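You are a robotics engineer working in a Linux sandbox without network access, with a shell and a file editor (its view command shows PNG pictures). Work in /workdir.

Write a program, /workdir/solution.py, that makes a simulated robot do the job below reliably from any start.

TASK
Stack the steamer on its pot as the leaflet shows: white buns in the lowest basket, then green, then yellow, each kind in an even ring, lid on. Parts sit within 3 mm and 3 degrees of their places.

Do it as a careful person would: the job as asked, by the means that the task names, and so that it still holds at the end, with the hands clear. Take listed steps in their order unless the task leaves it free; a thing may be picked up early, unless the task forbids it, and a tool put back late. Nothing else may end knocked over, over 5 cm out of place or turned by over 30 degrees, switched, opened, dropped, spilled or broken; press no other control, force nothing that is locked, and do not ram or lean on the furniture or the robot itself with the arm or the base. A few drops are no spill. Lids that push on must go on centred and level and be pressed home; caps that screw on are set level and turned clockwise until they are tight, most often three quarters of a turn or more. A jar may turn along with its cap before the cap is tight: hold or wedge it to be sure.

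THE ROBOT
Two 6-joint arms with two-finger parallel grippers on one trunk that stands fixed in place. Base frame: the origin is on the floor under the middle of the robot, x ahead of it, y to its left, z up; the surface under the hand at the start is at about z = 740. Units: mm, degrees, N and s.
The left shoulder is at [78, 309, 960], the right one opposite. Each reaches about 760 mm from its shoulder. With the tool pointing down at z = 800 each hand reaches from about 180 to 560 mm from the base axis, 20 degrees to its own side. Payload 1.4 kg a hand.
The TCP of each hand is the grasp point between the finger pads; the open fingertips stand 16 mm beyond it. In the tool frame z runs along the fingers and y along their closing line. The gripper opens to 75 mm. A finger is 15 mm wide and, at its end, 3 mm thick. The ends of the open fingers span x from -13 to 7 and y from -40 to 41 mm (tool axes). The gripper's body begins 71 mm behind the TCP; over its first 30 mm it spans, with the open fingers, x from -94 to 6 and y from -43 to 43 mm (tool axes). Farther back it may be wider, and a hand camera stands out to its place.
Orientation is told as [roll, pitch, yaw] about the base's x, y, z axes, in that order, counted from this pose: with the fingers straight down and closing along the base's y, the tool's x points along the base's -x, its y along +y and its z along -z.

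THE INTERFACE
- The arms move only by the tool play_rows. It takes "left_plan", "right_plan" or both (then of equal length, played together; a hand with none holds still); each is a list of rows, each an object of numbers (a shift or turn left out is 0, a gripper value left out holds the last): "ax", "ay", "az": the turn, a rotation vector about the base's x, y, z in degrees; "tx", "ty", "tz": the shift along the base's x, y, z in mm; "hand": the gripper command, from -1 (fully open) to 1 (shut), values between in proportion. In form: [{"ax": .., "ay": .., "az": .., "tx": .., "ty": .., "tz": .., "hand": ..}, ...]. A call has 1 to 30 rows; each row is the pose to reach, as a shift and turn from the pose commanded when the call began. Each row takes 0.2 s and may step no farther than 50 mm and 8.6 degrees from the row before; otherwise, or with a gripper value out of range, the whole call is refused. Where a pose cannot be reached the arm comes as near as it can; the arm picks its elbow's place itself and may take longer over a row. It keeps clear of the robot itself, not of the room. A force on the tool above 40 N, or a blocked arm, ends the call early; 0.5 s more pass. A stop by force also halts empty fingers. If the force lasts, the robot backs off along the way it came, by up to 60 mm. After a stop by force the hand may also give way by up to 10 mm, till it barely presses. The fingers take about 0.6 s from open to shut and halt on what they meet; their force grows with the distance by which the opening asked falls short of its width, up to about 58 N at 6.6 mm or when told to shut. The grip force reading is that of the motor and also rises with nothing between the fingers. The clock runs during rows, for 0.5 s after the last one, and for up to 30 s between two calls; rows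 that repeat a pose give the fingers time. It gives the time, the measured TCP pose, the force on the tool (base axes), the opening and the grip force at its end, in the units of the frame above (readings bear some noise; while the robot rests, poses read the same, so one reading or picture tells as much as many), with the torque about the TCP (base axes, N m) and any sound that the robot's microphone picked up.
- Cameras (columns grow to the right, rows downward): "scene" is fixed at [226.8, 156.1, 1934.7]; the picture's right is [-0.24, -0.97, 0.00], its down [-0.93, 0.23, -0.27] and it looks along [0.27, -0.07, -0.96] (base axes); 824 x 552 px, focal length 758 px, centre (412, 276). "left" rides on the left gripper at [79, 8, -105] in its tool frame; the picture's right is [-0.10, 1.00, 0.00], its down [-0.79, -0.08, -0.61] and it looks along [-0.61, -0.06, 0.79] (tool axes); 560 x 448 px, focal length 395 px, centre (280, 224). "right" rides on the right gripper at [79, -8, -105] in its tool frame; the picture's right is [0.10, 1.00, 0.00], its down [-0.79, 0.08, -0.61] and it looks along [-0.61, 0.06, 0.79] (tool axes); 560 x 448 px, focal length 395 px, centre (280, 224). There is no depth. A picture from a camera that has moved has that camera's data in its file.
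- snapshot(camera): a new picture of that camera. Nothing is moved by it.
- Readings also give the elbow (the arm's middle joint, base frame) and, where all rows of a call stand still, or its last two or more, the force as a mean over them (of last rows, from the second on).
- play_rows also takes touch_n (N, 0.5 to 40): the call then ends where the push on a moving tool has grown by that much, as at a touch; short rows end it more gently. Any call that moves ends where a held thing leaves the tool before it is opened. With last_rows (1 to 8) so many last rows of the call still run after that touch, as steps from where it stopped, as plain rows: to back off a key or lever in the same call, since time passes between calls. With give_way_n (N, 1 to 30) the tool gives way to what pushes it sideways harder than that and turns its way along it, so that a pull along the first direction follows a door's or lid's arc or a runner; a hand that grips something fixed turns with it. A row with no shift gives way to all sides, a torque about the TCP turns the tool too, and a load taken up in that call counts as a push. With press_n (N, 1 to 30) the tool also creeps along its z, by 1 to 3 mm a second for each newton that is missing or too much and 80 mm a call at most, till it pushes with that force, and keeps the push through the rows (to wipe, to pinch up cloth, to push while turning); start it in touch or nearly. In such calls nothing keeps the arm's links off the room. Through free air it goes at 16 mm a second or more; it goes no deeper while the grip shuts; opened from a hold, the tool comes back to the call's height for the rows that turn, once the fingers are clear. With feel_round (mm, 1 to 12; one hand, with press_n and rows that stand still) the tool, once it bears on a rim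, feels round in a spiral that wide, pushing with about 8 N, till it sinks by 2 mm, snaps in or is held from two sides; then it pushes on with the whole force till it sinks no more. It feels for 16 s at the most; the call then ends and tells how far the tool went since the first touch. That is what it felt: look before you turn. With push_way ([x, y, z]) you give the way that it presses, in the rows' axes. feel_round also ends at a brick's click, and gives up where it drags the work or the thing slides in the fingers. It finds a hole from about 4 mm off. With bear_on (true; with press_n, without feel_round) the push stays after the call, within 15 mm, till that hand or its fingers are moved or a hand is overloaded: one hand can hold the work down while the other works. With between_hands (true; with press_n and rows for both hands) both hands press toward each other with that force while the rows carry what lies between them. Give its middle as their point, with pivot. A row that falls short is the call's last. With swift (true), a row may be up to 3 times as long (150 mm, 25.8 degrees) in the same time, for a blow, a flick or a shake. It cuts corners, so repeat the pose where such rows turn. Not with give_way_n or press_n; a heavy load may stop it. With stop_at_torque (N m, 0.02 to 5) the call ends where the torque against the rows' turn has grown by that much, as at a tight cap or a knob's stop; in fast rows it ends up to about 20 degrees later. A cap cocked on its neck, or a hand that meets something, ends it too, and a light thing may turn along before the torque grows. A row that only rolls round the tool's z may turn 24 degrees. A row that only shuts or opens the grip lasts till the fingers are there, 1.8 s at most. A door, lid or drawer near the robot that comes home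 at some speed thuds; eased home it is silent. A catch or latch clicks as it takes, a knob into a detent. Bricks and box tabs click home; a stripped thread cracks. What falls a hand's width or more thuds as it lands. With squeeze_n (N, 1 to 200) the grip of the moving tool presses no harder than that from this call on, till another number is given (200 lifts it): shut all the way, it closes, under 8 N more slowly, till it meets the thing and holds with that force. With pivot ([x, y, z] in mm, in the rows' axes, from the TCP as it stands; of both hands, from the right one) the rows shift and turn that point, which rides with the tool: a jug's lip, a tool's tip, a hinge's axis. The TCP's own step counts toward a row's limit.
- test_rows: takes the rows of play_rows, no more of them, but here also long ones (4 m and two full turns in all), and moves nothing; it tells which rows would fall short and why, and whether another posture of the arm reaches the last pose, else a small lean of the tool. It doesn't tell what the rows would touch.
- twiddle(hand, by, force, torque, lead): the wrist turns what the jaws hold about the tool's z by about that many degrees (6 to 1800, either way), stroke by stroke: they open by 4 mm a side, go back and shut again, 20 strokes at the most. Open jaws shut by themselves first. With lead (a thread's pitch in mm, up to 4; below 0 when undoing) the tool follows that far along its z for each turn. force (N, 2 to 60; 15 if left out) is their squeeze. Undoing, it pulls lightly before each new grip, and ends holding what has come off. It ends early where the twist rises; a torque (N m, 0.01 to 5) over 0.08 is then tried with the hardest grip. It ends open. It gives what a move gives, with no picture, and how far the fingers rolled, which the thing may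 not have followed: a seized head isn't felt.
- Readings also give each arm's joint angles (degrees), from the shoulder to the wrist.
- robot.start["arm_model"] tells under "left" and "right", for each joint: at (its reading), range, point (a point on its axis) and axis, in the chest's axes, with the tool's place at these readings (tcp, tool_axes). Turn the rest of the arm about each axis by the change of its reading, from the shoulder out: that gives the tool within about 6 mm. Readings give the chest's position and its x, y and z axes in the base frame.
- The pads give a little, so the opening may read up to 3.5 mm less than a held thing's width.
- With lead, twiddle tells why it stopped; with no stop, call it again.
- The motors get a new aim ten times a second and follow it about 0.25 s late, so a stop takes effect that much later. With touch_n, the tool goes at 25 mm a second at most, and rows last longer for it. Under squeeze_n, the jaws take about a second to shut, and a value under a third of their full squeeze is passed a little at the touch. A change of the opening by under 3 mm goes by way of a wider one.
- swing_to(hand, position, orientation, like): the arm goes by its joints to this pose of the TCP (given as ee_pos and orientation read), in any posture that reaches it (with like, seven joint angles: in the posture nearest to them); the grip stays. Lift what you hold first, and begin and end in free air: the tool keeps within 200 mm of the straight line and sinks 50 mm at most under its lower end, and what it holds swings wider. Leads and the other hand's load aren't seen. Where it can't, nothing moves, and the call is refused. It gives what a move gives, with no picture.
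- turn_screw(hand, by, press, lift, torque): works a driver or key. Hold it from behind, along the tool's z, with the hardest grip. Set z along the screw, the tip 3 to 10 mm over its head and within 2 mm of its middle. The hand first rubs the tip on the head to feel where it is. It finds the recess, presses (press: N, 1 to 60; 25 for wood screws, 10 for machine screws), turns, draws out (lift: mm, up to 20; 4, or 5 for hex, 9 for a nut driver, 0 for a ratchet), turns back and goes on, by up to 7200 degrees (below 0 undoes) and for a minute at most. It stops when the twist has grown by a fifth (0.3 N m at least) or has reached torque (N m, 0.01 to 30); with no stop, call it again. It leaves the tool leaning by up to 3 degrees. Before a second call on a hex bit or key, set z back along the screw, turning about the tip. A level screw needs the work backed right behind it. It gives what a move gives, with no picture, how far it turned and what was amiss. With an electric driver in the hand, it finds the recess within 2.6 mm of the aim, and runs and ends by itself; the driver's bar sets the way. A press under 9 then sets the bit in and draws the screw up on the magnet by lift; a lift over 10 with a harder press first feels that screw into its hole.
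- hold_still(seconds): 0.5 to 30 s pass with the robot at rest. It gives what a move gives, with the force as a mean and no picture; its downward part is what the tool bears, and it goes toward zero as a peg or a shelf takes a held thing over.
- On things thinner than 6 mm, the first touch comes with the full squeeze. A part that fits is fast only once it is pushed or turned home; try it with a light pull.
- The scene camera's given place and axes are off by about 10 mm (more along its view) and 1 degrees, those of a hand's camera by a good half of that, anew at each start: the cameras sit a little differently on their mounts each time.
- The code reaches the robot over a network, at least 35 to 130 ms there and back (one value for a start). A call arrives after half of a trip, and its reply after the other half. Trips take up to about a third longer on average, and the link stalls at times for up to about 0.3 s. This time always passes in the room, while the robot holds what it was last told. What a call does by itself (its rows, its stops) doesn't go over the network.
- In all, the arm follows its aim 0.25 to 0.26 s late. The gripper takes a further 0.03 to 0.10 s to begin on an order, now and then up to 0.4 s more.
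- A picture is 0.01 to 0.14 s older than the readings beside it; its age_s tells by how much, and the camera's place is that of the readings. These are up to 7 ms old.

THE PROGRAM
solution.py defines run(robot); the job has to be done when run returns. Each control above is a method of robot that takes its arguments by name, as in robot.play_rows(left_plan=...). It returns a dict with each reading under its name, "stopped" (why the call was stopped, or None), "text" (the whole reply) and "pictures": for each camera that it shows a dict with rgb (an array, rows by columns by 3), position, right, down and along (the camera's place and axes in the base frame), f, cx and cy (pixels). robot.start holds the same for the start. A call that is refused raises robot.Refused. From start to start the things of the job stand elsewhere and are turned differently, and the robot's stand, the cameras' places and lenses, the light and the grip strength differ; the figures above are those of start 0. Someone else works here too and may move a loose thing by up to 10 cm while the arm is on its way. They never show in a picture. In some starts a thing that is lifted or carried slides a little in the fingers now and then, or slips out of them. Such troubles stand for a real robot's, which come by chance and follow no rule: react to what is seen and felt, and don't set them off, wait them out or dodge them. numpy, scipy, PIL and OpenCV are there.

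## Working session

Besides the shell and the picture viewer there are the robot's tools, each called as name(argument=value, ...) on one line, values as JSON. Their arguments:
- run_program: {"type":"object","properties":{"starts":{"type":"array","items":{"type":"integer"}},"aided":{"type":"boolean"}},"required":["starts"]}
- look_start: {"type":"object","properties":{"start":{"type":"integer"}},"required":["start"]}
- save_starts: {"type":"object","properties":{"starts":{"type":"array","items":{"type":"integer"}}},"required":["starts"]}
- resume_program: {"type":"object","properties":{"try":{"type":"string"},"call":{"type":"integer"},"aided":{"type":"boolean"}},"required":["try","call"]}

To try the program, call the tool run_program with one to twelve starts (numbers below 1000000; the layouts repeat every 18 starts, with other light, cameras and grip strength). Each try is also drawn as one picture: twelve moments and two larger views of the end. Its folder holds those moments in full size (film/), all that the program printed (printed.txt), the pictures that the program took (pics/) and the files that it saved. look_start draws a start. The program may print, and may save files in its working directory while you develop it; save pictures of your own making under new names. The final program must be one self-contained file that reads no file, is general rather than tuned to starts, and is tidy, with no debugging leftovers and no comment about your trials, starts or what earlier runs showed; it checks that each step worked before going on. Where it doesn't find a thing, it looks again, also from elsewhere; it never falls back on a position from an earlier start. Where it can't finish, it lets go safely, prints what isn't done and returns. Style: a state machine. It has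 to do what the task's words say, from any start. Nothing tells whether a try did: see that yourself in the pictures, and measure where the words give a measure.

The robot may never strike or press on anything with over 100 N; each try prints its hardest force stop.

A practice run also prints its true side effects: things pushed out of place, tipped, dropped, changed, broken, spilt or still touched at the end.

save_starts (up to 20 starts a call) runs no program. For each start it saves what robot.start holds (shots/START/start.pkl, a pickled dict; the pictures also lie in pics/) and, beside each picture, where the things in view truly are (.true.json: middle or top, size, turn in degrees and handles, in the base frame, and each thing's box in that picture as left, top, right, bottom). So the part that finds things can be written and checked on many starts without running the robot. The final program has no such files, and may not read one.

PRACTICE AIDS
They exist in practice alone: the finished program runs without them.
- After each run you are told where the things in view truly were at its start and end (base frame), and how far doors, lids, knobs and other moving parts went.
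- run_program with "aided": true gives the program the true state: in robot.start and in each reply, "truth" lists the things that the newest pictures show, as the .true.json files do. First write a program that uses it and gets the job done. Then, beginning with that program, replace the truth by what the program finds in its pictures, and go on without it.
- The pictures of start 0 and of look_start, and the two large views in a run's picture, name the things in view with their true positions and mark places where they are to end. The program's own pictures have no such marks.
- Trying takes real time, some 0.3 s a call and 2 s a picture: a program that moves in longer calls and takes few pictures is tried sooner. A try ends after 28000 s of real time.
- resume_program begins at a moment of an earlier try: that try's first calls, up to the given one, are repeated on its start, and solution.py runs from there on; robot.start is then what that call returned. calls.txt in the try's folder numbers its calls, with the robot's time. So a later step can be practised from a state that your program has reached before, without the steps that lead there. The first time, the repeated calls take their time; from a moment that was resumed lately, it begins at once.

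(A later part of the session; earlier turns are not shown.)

```bash
cd /workdir/dev; wc -l src/*; cat src/h_job.py
```

```text
   109 src/a_head.py
   414 src/b_vision.py
   204 src/c_parts.py
   168 src/d_arm.py
   265 src/e_hand.py
   405 src/f_world.py
   194 src/g_plan.py
   550 src/h_job.py
    52 src/z_dev.py
  2361 total


# ---------------------------------------------------------------- the job

SURVEY = ((-22, 210, 1000, -3), (-22, 370, 990, 22), (24, 300, 1000, 10), (24, 380, 990, 27), PARKING)
REACH = 760.0
# A place is first held to the narrower tolerance, and to the wider one after some tries.
BUN_TOLERANCE, CENTRE_TOLERANCE, YAW_TOLERANCE = (2.15, 2.6), (1.7, 2.5), (1.5, 2.4)
MOST_SETBACKS, MOST_DEAD_ENDS, MOST_TAKES = 25, 4, 65


def widened(tolerance, retries):
    return np.interp(retries, (0, 3), tolerance)


class Goal:
    """Where a part is to go: a place that follows the stack, or a fixed one on the table."""

    def __init__(self, kind, offset, base=None, yaw=None):
        self.kind, self.offset, self.base, self.turned = kind, np.array(offset, float), base, yaw

    @property
    def middle(self):
        return self.offset if self.base is None else self.base.middle + about(2, self.base.yaw) @ self.offset

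    @property
    def yaw(self):
        return None if self.turned is None else self.base.yaw + self.turned


class Job:
    """The state machine. Each state is a method that returns the next one."""

    def __init__(self, robot):
        self.world, self.refusal = World(), robot.Refused
        self.hands = {name: Hand(robot, name, self.world.belief) for name in HANDS}
        for name, other in (HANDS, HANDS[::-1]):
            self.hands[name].make_room_for(self.hands[other])
        self.hand = self.hands["left"]
        self.thing = self.goal = self.grip = self.yaw = self.last_view = self.lost_at = self.last_trouble = None
        self.setbacks, self.dead_ends, self.takes, self.seat_retries = 0, 0, 0, 0
        self.sought, self.replaced = [], []
        self.stack_sighted, self.stack_lost = False, False
        # Both are (x, y, heading) in the frame of the stack's top part.
        self.pot_in_top, self.aim_off = np.zeros(3), np.zeros(3)

    def run(self):
        state = self.survey
        while state:
            dbg('STATE', state.__name__)  #DBG
            try:
                state = state()
            except (Trouble, self.refusal, ValueError) as trouble:
                dbg('TROUBLE', trouble, '' if isinstance(trouble, Trouble) else __import__('traceback').format_exc())  #DBG
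                self.setbacks, self.last_trouble = self.setbacks + 1, trouble
                state = self.recover if self.setbacks <= MOST_SETBACKS + 3 else self.give_up

    # -- moving and looking

    def use(self, name):
        """Makes a hand the working one, with the other out of its way."""
        if self.hand.name != name:
            self.park()
            self.hand = self.hands[name]

    def park(self):
        self.travel(self.hand.parking)

    def try_travel(self, options):
        """Moves to the first of some readings to which there is a clear way; returns whether there is one."""
        for angles in options:
            path = route(self.world, self.hand, angles)
            if path is not None:
                if not self.hand.follow(path):
                    raise Trouble("the arm was stopped on its way")
                return True
        return False

    def travel(self, *options):
        if not self.try_travel(options):
            raise Trouble("no clear way for the arm")

    def travel_to(self, position, axes):
        self.travel(self.hand.model.solve(position, axes)[0])

    def view(self):
        """A picture of the working hand, in which what it holds is measured and masked."""
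        view = self.last_view = self.hand.view()
        dbg_view(self, view)  #DBG
        if self.hand.hold:
            if not self.hand.holds():
                raise Trouble("the part slipped out")
            self.hand.see_hold(view)
        return view

    def look(self, wide=False, inside=False, lost=()):
        """Takes a picture with the working hand; returns the things that it shows."""
        hand, world, view = self.hand, self.world, self.view()
        seen = world.see(hand, view, wide, lost)
        if inside and 0 < world.layers <= len(LAYERS) and world.top in seen:
            seen += world.see_inside(hand, view, LAYERS[world.layers - 1][0], lost)
        dbg_seen(self, view, seen)  #DBG
        return seen

    def look_at(self, point, distance, slant, **options):
        self.travel(*viewpoints(self.world, self.hand, point, distance, slant))
        return self.look(**options)

    def lower(self, position, axes, stages, **tolerances):
        """Comes down in stages, correcting the way at each, and settles."""
        for height in stages:
            self.hand.slide(position + height * UP, axes)
        return self.hand.settle(position, axes, **tolerances)

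    def placing(self, shift, tilt=np.eye(3)):
        """The tool's pose at which the held part is at its goal, but for a shift and a tilt about its base."""
        hold, goal = self.hand.hold, self.goal
        yaw = self.yaw if goal.yaw is None else self.yaw + wrap(goal.yaw - self.yaw, 180) + self.aim_off[2]
        shift = shift + (height_of_middle(hold.kind, hold.tip) - MIDDLES[hold.kind]) * UP
        if goal.base:
            shift = shift + about(2, goal.base.yaw) @ np.r_[self.aim_off[:2], 0]
        axes = tilt @ about(2, yaw) @ hold.axes.T
        return goal.middle + shift + MIDDLES[hold.kind] * (tilt @ UP - UP) - axes @ hold.middle, axes

    # -- what is to be done next

    def slots(self, share=0.5):
        """The places of the top basket's buns, that share of the way from its own frame to the pot's."""
        top = self.world.top
        kind, count, radius = LAYERS[self.world.layers - 1]
        x, y, turned = share * self.pot_in_top
        far = turned - 180 * round(top.yaw / 180)
        return [Goal(kind, radius * heading(far + 360 * k / count) + [x, y, BUN_MIDDLE - BASKET_DEPTH], top)
                for k in range(count)]

    def next_goal(self):
        """The first place that is not filled yet and the things that may fill it."""
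        world = self.world
        if world.layers:
            slots = self.slots()
            buns = world.of_kind(slots[0].kind)
            ends = np.array([[slot.middle for slot in self.slots(share)] for share in (0, 1)])
            misses = np.reshape([bun.apart(ends).max(0) for bun in buns], (-1, len(slots)))
            retries = [sum(np.linalg.norm(slot.offset - offset) < 9 for offset in self.replaced) for slot in slots]
            filling = misses < widened(BUN_TOLERANCE, retries)
            filling[[bun.doubted or bun.tipped for bun in buns]] = False
            astray = [bun for bun, fills in zip(buns, filling) if not fills.any()]
            inside = [bun for bun in astray if world.in_stack(bun.middle)]
            empty = [slot for slot, filled in zip(slots, filling.T) if not filled.any()]
            if inside and empty:
                return min(empty, key=lambda slot: inside[0].apart(slot.middle)), inside[:1]
            if empty:
                shoulder = self.hands["left"].kinematics.base
                return min(empty, key=lambda slot: np.linalg.norm(slot.middle - shoulder)), astray
        kind = "basket" if world.layers < len(LAYERS) else "lid"
        offset = np.r_[np.clip(self.pot_in_top[:2], -0.8, 0.8), MIDDLES[kind] - FOOT]
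        goal = Goal(kind, offset, world.top, 0.75 * self.pot_in_top[2])
        return goal, [thing for thing in world.of_kind(kind) if world.in_stack(thing.middle)] or world.of_kind(kind)

    def free_places(self, kind, near, without=None):
        """Places on the table or a tray with room for a part, the best for the left hand first."""
        world, radius = self.world, 17 if kind in OUTLINES else BASKET_RIM[1]
        spots = world.CELLS[::4, ::4].reshape(-1, 3)
        reach = np.linalg.norm((spots - self.hands["left"].kinematics.base)[:, :2], axis=1)
        room = np.min([other.apart(spots) - (17 if other.kind in OUTLINES else 110 if other is world.top else 72)
                       for other in world.things if other is not without], axis=0) - radius
        cost = abs(reach - 430) / 50 + np.linalg.norm(spots - near, axis=1) / 300 - np.minimum(room, 65) / 20
        cost += np.maximum(PLATE_FRONT + 100 + radius - spots[:, 0], 0) / 20
        places, free = [], (room > 12) & (world.by_leaflet(spots + [radius + 20, 0, 0]) == 0)
        for spot in spots[free][np.argsort(cost[free])][:500]:
            if len(places) < 14 and all(np.hypot(*(spot - other)[:2]) > 30 for other in places):
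                if world.bare(spot, radius):
                    places.append(np.r_[spot[:2], world.surface(spot)[0] + MIDDLES[kind]])
        return places

    def nearest_hands(self, thing):
        return sorted(self.hands.values(), key=lambda hand: thing.apart(hand.kinematics.base))

    def direct(self, thing, goal, least):
        """The left hand, a grip with which it can bring a thing to its goal, and that goal."""
        grip = plan_grip(self.world, self.hands["left"], thing, thing.middle, goal.middle, goal.yaw, least, thing.axis)
        return grip and ("left", grip, goal)

    def relay(self, thing, goal, least):
        """A hand, a grip and a free place from where the left hand can take the thing on."""
        for place, hand in product(self.free_places(thing.kind, thing.middle, thing), self.nearest_hands(thing)):
            grip = plan_grip(self.world, hand, thing, thing.middle, place, None, least, thing.axis)
            if grip and plan_grip(self.world, self.hands["left"], thing, place, goal.middle, goal.yaw, least, UP):
                return hand.name, grip, Goal(thing.kind, place)
        return None

    def righting(self, thing, least):
        """A hand, a grip and a free place to set a bun down at, turned as far toward upright as the hand can."""
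        places = self.free_places(thing.kind, thing.middle, thing)[:3]
        for amount, place, hand in product((90, 82, 74, 66, 0) if thing.tipped else (0,), places,
                                           self.nearest_hands(thing)):
            upright = turn(amount * unit(np.cross(UP, thing.axis) + 1e-9)) @ UP
            grip = plan_grip(self.world, hand, thing, thing.middle, place, None, least, upright)
            if grip:
                return hand.name, grip, Goal(thing.kind, place)
        return None

    # -- states

    def survey(self):
        """Looks over the table with both hands."""
        world, views = self.world, []
        for name in reversed(HANDS):
            self.hand = self.hands[name]
            self.park()
        for name, side in zip(HANDS, (-1, 1)):
            self.use(name)
            for swing, *rest in SURVEY if name == "left" else SURVEY[::-1]:
                self.travel(self.hand.posture(side * swing, *rest))
                view = self.hand.view(calibrating=True)
                dbg_view(self, view)  #DBG
                seen = world.see(self.hand, view, wide=True)
                dbg_seen(self, view, seen)  #DBG
                views.append((self.hand, self.hand.angles, view))
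        for hand, angles, view in views:
            view.position, view.axes = hand.camera(angles)
        world.map_surfaces([view for _, _, view in views])
        for thing in world.things:
            thing.doubted = thing.kind in OUTLINES and thing.sightings < 2
            if thing.kind != "pot":
                thing.stands_at(*world.surface(thing.middle))
        dbg_world(self)  #DBG
        return self.choose

    def measure_pot(self):
        """Takes the pot's place and the line of its handles from near by."""
        self.use("left")
        pot = self.world.of_kind("pot")[0]
        pot.plain_headings = 0
        for slant, enough in ((28, 2), (36, 2), (20, 2), (44, 1)):
            self.look_at(pot.middle - 45 * heading(wrap(pot.yaw, 180)), 240, slant, wide=slant == 20)
            if pot.plain_headings >= enough:
                self.world.top = pot
                dbg_hook(self)  #DBG
                return self.choose
        self.world.things.remove(pot)
        raise Trouble("the pot and its handles do not show")

    def choose(self):
        """Picks the next part, the hand and the grip."""
        world, left = self.world, self.hands["left"]
        if self.setbacks > MOST_SETBACKS or self.dead_ends > MOST_DEAD_ENDS or self.takes > MOST_TAKES:
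            return self.give_up
        if self.stack_lost:
            return self.find_stack
        if set(world.missing()) - set(self.sought):
            return self.search
        if world.top is None and world.of_kind("pot"):
            return self.measure_pot
        if world.top and world.top.kind == "lid":
            return self.finish
        goal, things = self.next_goal() if world.top else (None, [])
        things.sort(key=lambda thing: thing.apart(left.kinematics.base) * (-1 if thing.kind in OUTLINES else 1))
        for self.thing in things:
            if self.thing.doubted and not world.in_stack(self.thing.middle):
                return self.examine
        sound = [thing for thing in things if not (thing.doubted or thing.tipped)]
        for least in (2.5, 1.0, -0.5):
            options = chain(((thing, self.direct(thing, goal, least)) for thing in sound),
                            ((thing, self.relay(thing, goal, least)) for thing in sound[::-1]
                             if least < 0 or not world.in_stack(thing.middle)),
                            ((thing, self.righting(thing, least)) for thing in things if thing not in sound))
            for thing, plan in options:
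                if plan:
                    return self._chosen(thing, *plan)
        world.things = [thing for thing in world.things if thing not in things]
        self.sought, self.dead_ends = [], self.dead_ends + 1
        raise Trouble("the next part is not found or cannot be gripped")

    def _chosen(self, thing, name, grip, goal):
        self.use(name)
        if goal.kind in OUTLINES and goal.base and thing.apart(goal.middle) < 5:
            # The arm errs in part as it did the last time at that place.
            again = self.goal.base and np.linalg.norm(goal.offset - self.goal.offset) < 9
            miss = (thing.middle - goal.middle) @ about(2, goal.base.yaw) * [1, 1, 0]
            self.aim_off = np.clip(self.aim_off - 0.4 * miss, -1.5, 1.5) if again else np.zeros(3)
            self.replaced.append(goal.offset)
        elif goal.kind in OUTLINES or goal.kind != (self.goal and self.goal.kind):
            self.aim_off = np.zeros(3)
        self.thing, self.grip, self.goal = thing, grip, goal
        self.takes += 1
        dbg('CHOSEN', name, thing.kind, thing.middle.round(1), 'tool', tool_text(grip[1]), 'goal', goal.middle.round(1), goal.yaw)  #DBG
        return self.take

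    def take(self):
        """Looks at the chosen part from just above it, grips it and lifts it."""
        hand, world, thing, (offset, axes, upright) = self.hand, self.world, self.thing, self.grip
        kind, planned, planned_yaw = thing.kind, thing.middle, thing.yaw
        rise = rise_at(world, kind, planned) + (0 if kind in OUTLINES else 20)
        thing.failed_grips.append(axes)
        hand.grip(opening_at(world, kind, planned))
        self.travel_to(planned + offset + rise * UP, axes)
        if thing not in self.look(inside=world.in_stack(planned)):
            return self.inspect
        room = world.clearance(*hand.body(hand.model.solve(thing.middle + offset, axes)[0], hand.width), thing)
        if room < -1.5 or thing.apart(planned) > 6 or (kind in RIMS and abs(wrap(thing.yaw - planned_yaw, 180)) > 3):
            thing.failed_grips.clear()
            return self.choose
        error = self.lower(thing.middle + offset, axes, (rise / 2, 8), across=1.0)
        dbg_pose(self, 'before grip', error.round(1))  #DBG
        if abs(error).max() > 3.2:
            raise Trouble("the hand does not get to the part")
        hand.grip(0, squeeze_n=SQUEEZE[kind])
        hand.take_hold(thing, upright)
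        dbg_pose(self, 'gripped')  #DBG
        world.things.remove(thing)
        position, axes = hand.pose
        hand.slide(position + rise_at(world, kind, planned) * UP, axes)
        self.stack_sighted = False
        if not hand.holds():
            raise Trouble("the part is not in the hand")
        if kind in RIMS:
            self.view()
        return self.sight_stack if kind in RIMS and self.goal.base else self.carry

    def inspect(self):
        """Looks from farther off for a part that was not where it should be."""
        thing = self.thing
        self.hand.grip(75)
        if thing not in self.look_at(thing.middle, 280, 25, wide=thing.kind in RIMS,
                                     inside=self.world.in_stack(thing.middle)):
            self.world.things.remove(thing)
        raise Trouble("the part was not where it had been seen")

    def examine(self):
        """Looks at a doubted bun from two sides, to tell whether it is there and how it lies."""
        thing, views = self.thing, []
        self.use("left" if thing.apart(self.hands["left"].kinematics.base) < 560 else self.nearest_hands(thing)[0].name)
        self.hand.grip(75)
        outward = bearing(thing.middle - self.hand.kinematics.base)
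        for side, distance, slant in ((-60, 210, 45), (60, 210, 45), (0, 210, 45), (0, 300, 20)):
            if (len(views) < 2 and self.try_travel(viewpoints(self.world, self.hand, thing.middle, distance, slant,
                                                              heading(outward + side)))
                    and thing in self.look(lost=[thing.kind])):
                views.append(self.last_view)
        if not views:
            self.world.things.remove(thing)
            raise Trouble("a bun was not where it had been seen")
        thing.axis, thing.doubted = bun_axis(views, thing.kind, thing.middle), False
        thing.stands_at(*self.world.surface(thing.middle))
        return self.choose

    def over_goal(self):
        """Settles how the held part is to be turned; returns the tool's pose above its place."""
        self.yaw = plan_set_down(self.world, self.hand, self.goal.middle, self.goal.yaw)
        if self.yaw is None:
            raise Trouble("the part cannot be set down as it is held")
        return self.placing(rise_at(self.world, self.goal.kind, self.goal.middle) * UP)

    def sight_stack(self):
        """Looks past the held part at the top of the stack, from near its place or else from farther off."""
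        for up in (0, 100):
            if (self.try_travel(peeps(self.world, self.hand, self.last_view, *self.over_goal(), up))
                    and self.world.top in self.look(wide=up > 0, inside=up > 0)):
                self.stack_sighted = True
                return self.carry
        self.stack_lost = True
        raise Trouble("the stack is not in its place")

    def find_stack(self):
        """Looks for the top of the stack with an empty hand."""
        top = self.world.top
        self.use("left")
        self.hand.grip(75)
        for distance, slant in ((260, 15), (340, 25), (400, 35)):
            if top in self.look_at(top.middle, distance, slant, wide=True, inside=True):
                self.stack_lost = False
                return self.choose
        raise Trouble("the stack does not show")

    def carry(self):
        """Brings the held part over its place and looks at both."""
        goal = self.goal
        self.travel_to(*self.over_goal())
        seen = self.look()
        if goal.base and not (goal.base in seen or self.stack_sighted):
            return self.sight_stack
        return self.seat if goal.base and goal.kind in RIMS else self.set_down

    def set_down(self):
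        """Lowers the held part till it nearly stands."""
        rise = rise_at(self.world, self.goal.kind, self.goal.middle)
        error = self.lower(*self.placing(1.0 * UP), (rise / 2, 8), point=self.hand.hold.middle,
                           across=0.6, up=0.9, tries=10, rests=1)
        dbg_pose(self, 'set down', error.round(1))  #DBG
        if error[2] > 4:
            self.hand.slide(*self.placing(rise * UP))
            raise Trouble("the part does not get down to its place")
        return self.release

    def seat(self):
        """Dips one side of a part's foot into the rim below, moves it home and levels it."""
        hand, hold = self.hand, self.hand.hold
        # Moves across the arm's reach keep their height best.
        away = unit((self.goal.middle - self.placing(0)[0]) * [1, 1, 0] if hold.kind == "basket"
                    else np.cross(self.goal.middle - hand.kinematics.base, UP))

        def dipped(tilt, forward, gap):
            lift = BASKET_RIM[1] * np.sin(np.radians(tilt)) + gap
            return self.placing(forward * away + lift * UP, turn(tilt * np.cross(UP, away)))

        for beyond in (0.7, 2.0, 3.3):
            position, foot = self.placing(0)[0], hold.middle - MIDDLES[hold.kind] * hold.axes[:, 2]
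            hand.settle(*dipped(6, -3.5, FOOT + 2), point=foot, across=0.7, up=1.5, tries=4)
            dbg_pose(self, 'above seat')  #DBG
            for stage in ((6, -3.5, 0), (6, beyond, 0), (3, beyond, 0)):
                hand.slide(*dipped(*stage))
            for _ in range(3):
                hand.slide(*dipped(0, beyond, -1.5))
                high = hand.pose[0][2] - position[2]
                if high < 1.5 or hand.lag() > 7:
                    break
            dbg_pose(self, 'pressed', (hand.pose[0] - position).round(1))  #DBG
            if high < 2.5:
                error = hand.settle(*self.placing(2 * UP), point=foot, across=0.45, up=1.2, tries=5)
                dbg_pose(self, 'seated', error.round(1))  #DBG
                return self.release
            hand.slide(*dipped(0, 0, FOOT + 10))
            self.view()
        raise Trouble("the part does not sink into the rim")

    def release(self):
        """Opens the fingers a little and draws them up."""
        hand, world, goal, hold = self.hand, self.world, self.goal, self.hand.hold
        position, axes = hand.pose
        hand.grip(OPEN_TO_LEAVE[goal.kind])
        dbg_pose(self, 'released')  #DBG
        hand.hold = None
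        self.thing = world.add(goal.kind, position + axes @ hold.middle)
        self.thing.suppose(position + axes @ hold.middle, bearing(axes @ hold.axes[:, 0]))
        self.thing.doubted = hold.doubted
        if goal.kind in OUTLINES or not goal.base:
            self.thing.stands_at(*world.surface(goal.middle))
        hand.slide(position + 12 * UP, axes, 6)
        hand.slide(position + rise_at(world, goal.kind, goal.middle) * UP, axes)
        if goal.base is None:
            return self.choose
        return self.check_buns if goal.kind in OUTLINES else self.check_seat

    def check_buns(self):
        """Looks into the top basket till every bun in it has shown."""
        world = self.world
        self.hand.grip(75)
        unseen = [bun for bun in world.of_kind(self.goal.kind) if world.in_stack(bun.middle)]
        for bun in unseen:
            world.belief.loosen(bun.indices[:2], 1.0)
        for distance, slant in ((240, 18), (280, 6), (260, 26)):
            seen = self.look_at(world.top.middle - 30 * UP, distance, slant, wide=slant < 10, inside=True)
            dbg('CHECK', self.goal.kind, [(t.middle - min((s.middle for s in self.slots()), key=t.apart)).round(1).tolist() for t in seen if t.kind == self.goal.kind and world.in_stack(t.middle)])  #DBG
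            unseen = [bun for bun in unseen if bun not in seen]
            if not unseen:
                return self.choose
        dbg('UNSEEN', [b.middle.round(1) for b in unseen])  #DBG
        world.things = [thing for thing in world.things if thing not in unseen]
        raise Trouble("a bun does not show in the basket")

    def check_seat(self):
        """Looks whether the part just put on the stack lies level, centred and in line."""
        world, thing, goal, below = self.world, self.thing, self.goal, self.world.top
        self.hand.grip(75)
        with world.leaving_out(below):
            seen = any(thing in self.look_at(thing.middle - 10 * UP, distance, slant, wide=slant > 25)
                       and thing.plain_headings for distance, slant in ((215, 20), (250, 10), (300, 30)))
        turned = wrap(thing.yaw - below.yaw - self.pot_in_top[2], 180)
        pot = below.middle + about(2, below.yaw) @ np.r_[self.pot_in_top[:2], 0]
        dbg('CHECK', goal.kind, seen, (thing.middle - goal.middle).round(1), 'from pot', (thing.middle - pot)[:2].round(1), round(turned, 1), thing.axis.round(3))  #DBG
        if not (seen and thing.axis[2] == 1 and abs(thing.middle[2] - goal.middle[2]) < 2.5
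                and thing.apart(goal.middle) < 5):
            raise Trouble("the part does not sit in the rim")
        if (abs(turned) > widened(YAW_TOLERANCE, self.seat_retries)
                or thing.apart(pot) > widened(CENTRE_TOLERANCE, self.seat_retries)):
            miss = np.r_[((thing.middle - goal.middle) @ about(2, below.yaw))[:2], wrap(thing.yaw - goal.yaw, 180)]
            self.aim_off = np.clip(self.aim_off - 0.6 * miss, -1.5, 1.5)
            self.seat_retries += 1
            raise Trouble("the part does not sit true on the stack")
        self.pot_in_top = np.r_[((pot - thing.middle) @ about(2, thing.yaw))[:2], -turned]
        self.replaced, self.seat_retries = [], 0
        world.pile_on(thing)
        return self.choose

    def search(self):
        """Looks for missing parts: in the stack, and then over the table, from where one was lost."""
        world = self.world
        spots = world.CELLS[::10, ::10].reshape(-1, 3)
        away = np.stack([np.linalg.norm((spots - self.hands[name].kinematics.base)[:, :2], axis=1) for name in HANDS])
        left_over = (away.min(0) < REACH) & (spots[:, 0] > 170)
        if world.layers:
            self.use("left")
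            self.hand.grip(75)
            self.look_at(world.top.middle - 30 * UP, 260, 15, wide=True, inside=True, lost=world.missing())
        near = self.hand.pose[0] if self.lost_at is None else self.lost_at
        while world.missing() and left_over.any():
            other_hand = away[HANDS.index(self.hand.name)] > 600
            index = np.argmin(np.linalg.norm(spots - near, axis=1) + 150 * other_hand + 9999 * ~left_over)
            self.use(HANDS[np.argmin(away[:, index])] if other_hand[index] else self.hand.name)
            self.hand.grip(75)
            if self.try_travel(viewpoints(world, self.hand, spots[index], 340, 15)):
                self.look(wide=any(kind in RIMS for kind in world.missing()), lost=world.missing())
                left_over &= ~world.shows(self.last_view, spots)
            left_over &= np.linalg.norm(spots - spots[index], axis=1) > 60
        self.sought, self.lost_at = world.missing(), None
        return self.choose

    def recover(self):
        """Lifts the hand clear after a setback and has it put aside what it still holds."""
        hand, world = self.hand, self.world
        position, axes = hand.pose
        hand.slide(position + 15 * UP, axes)
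        dbg_after(self)  #DBG
        if hand.hold and not hand.holds():
            hand.hold, self.lost_at = None, position
        if not hand.hold:
            return self.choose
        for place in self.free_places(hand.hold.kind, position):
            if plan_set_down(world, hand, place, None) is not None:
                self.goal = Goal(hand.hold.kind, place)
                return self.carry
        return self.give_up

    def give_up(self):
        """Lets go of what is held on whatever lies under it, and tells what is left to do."""
        hand, world = self.hand, self.world
        with suppress(Trouble, self.refusal):
            position, axes = hand.pose
            if hand.hold:
                lowest = (position + hand.hold.points() @ axes.T)[:, 2].min()
                hand.slide(position + (TABLE_Z - lowest) * UP, axes, 5, touch_n=8)
                hand.grip(OPEN_TO_TAKE[hand.hold.kind])
                hand.hold = None
                hand.slide(hand.pose[0] + 50 * UP, axes)
            self.park()
        steps = [step for kind, _, _ in LAYERS for step in (f"the basket for the {kind} buns", f"the {kind} buns")]
        done = max(2 * world.layers - 1, 0)
        print(f"Not done: {', '.join(steps[done:] + ['the lid'])}. Last trouble: {self.last_trouble}.")
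        return None

    def finish(self):
        self.park()
        print("The steamer is stacked and filled.")
        return None


def run(robot):
    robot = dbg_robot(robot)  #DBG
    Job(robot).run()
```

```bash
cd /workdir/dev; cat src/a_head.py src/e_hand.py
```

```text
"""Stacks a bamboo steamer on its pot and fills it as its leaflet shows.

The arms' readings are some degrees off, so every picture of a known part
refines a model of each arm's error, and every grasp and set-down is aimed
from a picture taken just before it. Units: mm, degrees, N.
"""
from contextlib import suppress
from itertools import chain, islice, product

import cv2
import numpy as np
from scipy.spatial.transform import Rotation

UP = np.array([0.0, 0.0, 1.0])
TOOL_DOWN = np.diag([-1.0, 1.0, -1.0])
HANDS = ("left", "right")

# The parts. Outlines are (radius, height) pairs.
TABLE_Z = 740.0
TRAY_FLOOR = 4.0
POT_HEIGHT, POT_RIM = 75.0, (63.5, 81.0)
BASKET_HEIGHT, BASKET_RIM = 54.0, (64.0, 70.0)
BUN_OUTLINE = np.array([(11.1, 0), (13.8, 1.5), (15.6, 4), (16.6, 7), (16.8, 10), (16.1, 13.5),
                        (14.5, 17), (11.9, 20.6), (8.6, 23.8), (3.3, 28.7)], float)
DUMPLING_OUTLINE = np.array([(13, 0), (14.5, 2), (15.4, 7), (15.4, 25), (3, 30)], float)
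OUTLINES = {"white": BUN_OUTLINE, "green": BUN_OUTLINE, "yellow": DUMPLING_OUTLINE}
BUN_MIDDLE, FILLING_RADIUS = 13.0, 11.5
TIPPED_TILTS = {"white": (54.0, 99.0, 134.0), "green": (54.0, 99.0, 134.0), "yellow": (92.0, 158.0)}
TRAY_SIDE, TRAY_HEIGHT = 300.0, 12.0
FOOT, BASKET_DEPTH, BEVEL = 7.0, 43.0, 0.8
LID_EDGE, LID_BAR, LID_HEIGHT = 24.0, 45.5, 51.0
WEAVE_DEPTH, WEAVE_PERIOD, WEAVE_ANGLE = 2.0, 25.75, 45.0
POT_HANDLE_DROP, POT_HANDLE_TUBE = 17.2, 4.2
POT_HANDLE = dict(start=80.0, reach=107.8, half=27.9, corner=14.2)
WAISTS = {"white": 10.0, "green": 10.0, "yellow": 15.0}
RIMS = {"pot": POT_RIM, "basket": BASKET_RIM, "lid": BASKET_RIM}
MIDDLES = {"pot": POT_HEIGHT, "basket": BASKET_HEIGHT, "lid": LID_EDGE, **dict.fromkeys(OUTLINES, BUN_MIDDLE)}

# The leaflet: each basket's kind of bun, their number and their ring's radius.
LAYERS = (("white", 5, 38.2), ("green", 5, 38.2), ("yellow", 4, 34.8))

# The robot. A finger's edge is (x, thickness, z) in the tool's frame.
FINGER_EDGE = np.array([(6.1, 21.5, -45.8), (5.7, 7.5, -11.2), (6.0, 2.4, 16.1), (4.8, 0, 16),
                        (-7.9, 0, 15.8), (-45, 1.6, -29.1)])
PADS = np.array([-2.0, 0.0, 7.0])
LINK_MASSES = (1.2, 1.0, 0.5, 0.9)
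ELBOW_RANGE = (6.0, 140.0)
PARKING = (36.0, 220.0, 1000.0, -3.0)
TRUNK_FRONT, TRUNK_SIDE, ROOM_SIDE = 70.0, 170.0, 660.0
PLATE_FRONT, PLATE_SIDE, PLATE_TOP, PLATE_BOTTOM = 165.0, 445.0, 858.0, 818.0


# ---------------------------------------------------------------- geometry

def turn(rotvec):
    """Matrix of a rotation vector in degrees."""
    return Rotation.from_rotvec(rotvec, degrees=True).as_matrix()


def about(axis, degrees):
    """Matrices of turns about the x, y or z axis."""
    a = np.radians(degrees)
    i, j = (axis + 1) % 3, (axis + 2) % 3
    matrix = np.zeros(np.shape(a) + (3, 3))
    matrix[..., axis, axis] = 1
    matrix[..., i, i] = matrix[..., j, j] = np.cos(a)
    matrix[..., j, i], matrix[..., i, j] = np.sin(a), -np.sin(a)
    return matrix


def apply(matrices, vectors):
    return (matrices @ np.asarray(vectors)[..., None])[..., 0]


def rotvec_of(matrix):
    return Rotation.from_matrix(matrix).as_rotvec(degrees=True)


def tool_axes(yaw, lean, roll=0.0):
    """Tool orientation whose fingers lean from the vertical toward the heading yaw."""
    return about(2, yaw) @ about(1, -lean) @ about(0, roll) @ TOOL_DOWN


def tilt_to(axis):
    """The least turn that takes the vertical to an axis."""
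    across = np.cross(UP, axis)
    return turn(np.degrees(np.arctan2(np.linalg.norm(across), axis[2])) * unit(across + 1e-12))


def unit(v):
    return v / np.linalg.norm(v, axis=-1, keepdims=True)


def heading(degrees):
    a = np.radians(degrees)
    return np.stack([np.cos(a), np.sin(a), np.zeros_like(a)], -1)


def bearing(v):
    return float(np.degrees(np.arctan2(v[1], v[0])))


def wrap(angle, period=360.0):
    return (angle + period / 2) % period - period / 2


def ramp(x, low, high):
    return np.clip((x - low) / (high - low), 0.0, 1.0)



# ---------------------------------------------------------------- the hands

class Trouble(Exception):
    """A step did not go as planned."""


def finger_points(width):
    """Points on the outside of both fingers, in the tool's frame."""
    z = np.array([16, 11, 5, -2, -9, -15, -21, -27, -33, -39, -46, -58.0])
    near = np.interp(-z, [-16, 11, 46, 58], [2.6, 7.5, 21.5, 24])
    far = np.interp(-z, [-16, 29, 35, 45], [-8, -45, -55, -81])
    rows = [np.c_[6 + share * (far - 6), width / 2 + near + share * (1.2 - 0.45 * near), z]
            for share in (0, 0.33, 0.66, 1)]
    half = np.vstack(rows + [np.c_[far, np.full(len(z), width / 2), z][:8]])
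    return np.vstack([half, half * [1, -1, 1]])


def rim_points(radius, height, count=24):
    return radius * heading(np.arange(count) * 360.0 / count) + height * UP


def silhouette(kind):
    """Points whose hull is a part, about its middle."""
    if kind in OUTLINES:
        return np.vstack([rim_points(radius, height - BUN_MIDDLE, 12) for radius, height in OUTLINES[kind][::2]])
    points = np.vstack([rim_points(BASKET_RIM[1], height) for height in (0, FOOT - MIDDLES[kind])]
                       + [rim_points(BASKET_RIM[0], -MIDDLES[kind])])
    return np.vstack([points, rim_points(24, LID_HEIGHT - LID_EDGE, 8)]) if kind == "lid" else points


class Hold:
    """A part in a hand: its middle and the axes that are to be level when it is set down, in the tool's frame.

    A tipped bun may not come quite upright with these; tip is its own axis among them.
    """

    def __init__(self, kind, middle, axes, tip, doubted):
        self.kind, self.middle, self.axes, self.tip, self.doubted = kind, middle, axes, tip, doubted
        self.cov = np.diag([1.1, 0.5, 1.1]) ** 2

    def points(self):
        return self.middle + silhouette(self.kind) @ (self.axes @ tilt_to(self.tip)).T

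    def measure(self, view):
        """Updates the hold from a view posed in the tool's frame; returns whether the part showed."""
        return self._measure_bun(view) if self.kind in OUTLINES else self._measure_round(view)

    def _measure_bun(self, view):
        fit = find_held_bun(view, self.kind, self.middle, self.axes @ self.tip)
        dbg('  hold', self.kind, self.middle.round(1), 'fit', fit.origin.round(1), round(fit.support, 2), round(fit.seen, 2))  #DBG
        if fit.support < 0.55 or fit.seen < 0.25:
            return False
        sight, change = fit.origin - view.position, fit.origin - self.middle
        noise = (np.linalg.inv(fit.information[:3, :3] + 1e-3 * np.eye(3)) + np.outer(sight, sight) * 0.025 ** 2
                 + 0.3 * np.eye(3))
        if change @ np.linalg.solve(self.cov + noise, change) > 9:
            self.cov = self.cov + np.diag([25.0, 0.5, 25.0])
        gain = self.cov @ np.linalg.inv(self.cov + noise)
        self.middle, self.cov = self.middle + gain @ change, self.cov - gain @ self.cov + 0.1 * np.eye(3)
        return True

    def _measure_round(self, view):
        fit = find_held(view, self.kind, self.middle, self.axes[:, 2])
        dbg('  hold', self.kind, self.middle.round(1), 'fit', fit.origin.round(1), 'tilt', np.degrees(fit.axis - self.axes[:, 2]).round(1), round(fit.support, 2), round(fit.seen, 2))  #DBG
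        if fit.support < 0.66:
            return False
        level = tilt_to(fit.axis)
        yaw, before = YAW_FINDERS[self.kind](view, fit), bearing(self.axes[:, 0] @ level)
        dbg('  hold yaw', None if yaw is None else round(wrap(yaw - before, 180), 1))  #DBG
        self.middle = fit.origin
        self.axes = level @ about(2, before + (0 if yaw is None else wrap(yaw - before, 180)))
        return True


class Hand:
    """One arm with its gripper and its camera."""

    def __init__(self, robot, name, belief):
        start = robot.start
        self.robot, self.name, self.hold = robot, name, None
        self.greys, self.solids, self.unreached = [], [], []
        self.kinematics = Kinematics(start["arm_model"][name], np.array(start["chest position"]))
        self._note(start)
        self.commanded = self.read
        self.model = ArmModel(self.kinematics, belief, self.angles)
        view = View(start["pictures"][name])
        self.given_mount = (view.position - self.read[0]) @ self.read[1], self.read[1].T @ view.axes
        self.mount, self.mount_support = self.given_mount, 0.0
        self.calibrate(start["pictures"][name])

    def _note(self, reply):
        orientation = Rotation.from_euler("xyz", reply[self.name + "_orientation"], degrees=True)
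        self.read = np.array(reply[self.name + "_ee_pos"]), orientation.as_matrix() @ TOOL_DOWN
        self.width = reply[self.name + "_gripper_width"]

    @property
    def angles(self):
        return self.kinematics.angles(*self.read)[0]

    @property
    def pose(self):
        return self.model.tool(self.angles)

    @property
    def parking(self):
        swing, *rest = PARKING
        return self.posture(np.sign(self.kinematics.base[1]) * swing, *rest)

    def posture(self, swing, radius, z, lean):
        position = self.kinematics.base * [1, 1, 0] + radius * heading(swing) + z * UP
        return self.kinematics.angles(position, tool_axes(swing, lean))[0]

    def make_room_for(self, other):
        """Notes the solids that stand for both arms' bases and for the other arm where it parks."""
        links = other.kinematics.chain(other.parking)[0]
        self.solids = [(hand.kinematics.base, -99, 75, 1030, 0) for hand in (self, other)]
        self.solids += [(links[index], -99, radius, 1400, 0) for index, radius in ((1, 65), (2, 70), (4, 95))]

    def calibrate(self, picture):
        """Learns the table's grey and, from the fingers, how the camera sits."""
        view = View(picture)
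        self.greys.append(view.grey)
        if self.mount_support < 0.9:
            view.position, view.axes = self.given_mount
            position, axes, support = fit_mount(view, self.width)
            if support > max(self.mount_support, 0.5):
                self.mount, self.mount_support = (position, axes), support

    def view(self, calibrating=False):
        """A new picture, with the hand masked out."""
        picture = self.robot.snapshot(camera=self.name)["pictures"][self.name]
        if calibrating:
            self.calibrate(picture)
        view = View(picture, np.median(self.greys, axis=0))
        axes = view.axes @ self.given_mount[1].T
        self.read = view.position - axes @ self.given_mount[0], axes
        self.model.arrive(self.angles)
        view.position, view.axes = self.mount
        view.hide(*hand_hulls(self.width))
        self.aim(view)
        return view

    def camera(self, angles, errors=None):
        position, axes = self.model.tool(angles, errors)
        return position + axes @ self.mount[0], axes @ self.mount[1]

    def aim(self, view):
        view.position, view.axes = self.camera(self.angles)

    def take_hold(self, thing, middle, upright):
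        """Notes how a thing lies in the fingers that have just shut on it, and what is to be upright of it."""
        position, axes = self.pose
        middle = (middle - position) @ axes
        own = axes.T @ tilt_to(upright) @ about(2, thing.yaw)
        middle[1] = {"basket": np.sign(middle[1]) * (BASKET_RIM[1] - 3.2),
                     "lid": (LID_EDGE - LID_BAR) * own[1, 2]}.get(thing.kind, 6 * own[1, 2])
        self.hold = Hold(thing.kind, middle, own, thing.axis @ axes @ own, thing.doubted or thing.tipped)

    def holds(self):
        return self.width > (20 if self.hold.kind in OUTLINES else 1.5)

    def see_hold(self, view):
        """Measures the held part in a view and masks it out; returns whether it showed."""
        view.position, view.axes = self.mount
        shown = self.hold.measure(view)
        view.hide(self.hold.points())
        self.aim(view)
        return shown

    def body(self, angles, widths, hold=None):
        """Balls that cover the hand at these openings, the forearm and a held part, with the robot's solids."""
        balls = [(x, y, -86, 16) for x in (-9, -44, -79) for y in (-34, 0, 34)]
        balls += [(*corner, 3) for corner in product((-94, 6), (-43, 43), (-71, -101))]
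        balls += [(-44, 0, -125, 40), (-44, 0, -166, 48)]
        for position, axes in (self.mount, self.given_mount):
            camera = position + axes @ [0, 2, -13]
            balls += [(*camera, 12.5)] + [(*camera + axes @ corner, 3) for corner in product((-8.5, 8.5), repeat=3)]
        balls += [(*camera + share * ([-44, 0, -140] - camera), 7) for share in (0.16, 0.27, 0.38, 0.49)]
        points = np.vstack([finger_points(width) for width in np.ravel(widths)] + ([hold.points()] if hold else []))
        balls = np.vstack([np.pad(points, ((0, 0), (0, 1))), balls])
        links, axes = self.model.links(angles)
        _, elbow, end, wrist, tcp = np.moveaxis(links, -2, 0)
        motor = 40 * np.cross(unit(wrist - end), heading(angles[..., 0] + 90))
        arm = np.stack([end, end + 0.3 * (elbow - end), end + 0.6 * (elbow - end), wrist + motor,
                        (wrist + end) / 2 + motor], -2)
        points = tcp[..., None, :] + balls[:, :3] @ np.swapaxes(axes, -1, -2)
        return np.concatenate([points, arm], -2), np.r_[balls[:, 3], 52, 45, 45, 46, 46], self.solids

    def play(self, positions, axes, **options):
        """Plays poses as the arm reads them; returns False where the call was cut short."""
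        for first in range(0, len(positions), 30):
            part = slice(first, first + 30)
            shifts = np.c_[positions[part] - self.commanded[0], rotvec_of(axes[part] @ self.commanded[1].T)]
            rows = [dict(zip(("tx", "ty", "tz", "ax", "ay", "az"), row)) for row in shifts.tolist()]
            reply = self.robot.play_rows(**{self.name + "_plan": rows}, **options)
            self._note(reply)
            self.commanded = positions[part][-1], axes[part][-1]
            if reply["stopped"] or "out of reach" in reply["text"]:
                dbg('CUT', self.name, reply["stopped"], [l for l in reply["text"].splitlines() if 'reach' in l], self.lag())  #DBG
                self.commanded = self.read
                return False
            if self.lag() > 25 or "leant on" in reply["text"]:
                dbg('CUT lag', self.lag(), "leant on" in reply["text"])  #DBG
                return False
        return True

    def lag(self):
        return np.linalg.norm(self.commanded[0] - self.read[0])

    def follow(self, path):
        """Moves along a list of joint readings, gently at both ends."""
        points, axes = self.kinematics.chain(path)
        turns = np.linalg.norm(rotvec_of(axes[1:] @ np.swapaxes(axes[:-1], 1, 2)), axis=1)
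        steps = np.max([np.linalg.norm(np.diff(points[:, -1], axis=0), axis=1) / 36, turns / 7.5,
                        abs(np.diff(path[:, 2])) / np.interp(path[1:, 2], (15, 60), (3, 7))], axis=0)
        length = np.r_[0, np.cumsum(steps + 1e-6)]
        speeds = np.ones(int(length[-1]) + 3)
        speeds[[0, 1, -2, -1]] *= 0.4, 0.8, 0.7, 0.3
        marks = np.r_[np.cumsum(speeds) / speeds.sum(), 1] * length[-1]
        points, axes = self.kinematics.chain(np.stack([np.interp(marks, length, joint) for joint in path.T], -1))
        if not self.play(points[:, -1], axes):
            return False
        # In free air the tool trails its command only by the joints' friction.
        lag, twist = self.commanded[0] - self.read[0], rotvec_of(self.commanded[1] @ self.read[1].T)
        self.commanded = self.read[0] + np.clip(lag, -8, 8), turn(np.clip(twist, -2, 2)) @ self.read[1]
        return True

    def back_off(self, path):
        """Goes some way back along a path on which the arm was stopped."""
        reached = np.argmin(abs(path - self.angles).sum(1))
        self.unreached.append(path[-1])
        self.follow(np.vstack([self.angles, path[:reached + 1][::-1][:15]]))

    def slide(self, position, axes, step=15.0, gain=1.0, rests=0, **options):
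        """Moves the tool straight by what separates it from a true pose, as far as the arm reaches."""
        points, goal = self.kinematics.chain(self.model.solve(position, axes)[0])
        shift, twist = gain * (points[-1] - self.read[0]), gain * rotvec_of(goal @ self.read[1].T)

        def poses(shares):
            return self.commanded[0] + shares[:, None] * shift, turn(shares[:, None] * twist) @ self.commanded[1]

        shares = np.linspace(0, 1, 41)
        share = shares[self.kinematics.reaches(*poses(shares))].max(initial=0)
        if share < 1: dbg('  SHORT', share)  #DBG
        count = int(share * max(np.linalg.norm(shift) / step, np.linalg.norm(twist) / 4)) + 1
        shares = share * np.minimum(np.arange(1, count + rests + 1) / count, 1)
        played = share > 0 and self.play(*poses(shares), **options)
        dbg('  slide', np.round(shift, 1), np.round(twist, 1), 'err', np.round(self.pose[0] - position, 1), 'lag', np.round(self.commanded[0] - self.read[0], 1))  #DBG
        return played

    def settle(self, position, axes, across=0.6, up=1.0, tries=6, point=np.zeros(3), rests=0):
        """Corrects the arm's friction till a point of the tool is in place; returns what is left."""
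        for attempt in range(tries):
            free = self.slide(position, axes, gain=0.7 if attempt else 1.0, rests=rests)
            now = self.pose
            error = now[0] + now[1] @ point - position - axes @ point
            if (np.hypot(*error[:2]) < across and abs(error[2]) < up) or self.lag() > 12 or not free:
                break
        return error

    def grip(self, width, **options):
        row = {"hand": float(np.clip(1 - width / 37.5, -1, 1))}
        self._note(self.robot.play_rows(**{self.name + "_plan": [row]}, **options))
```

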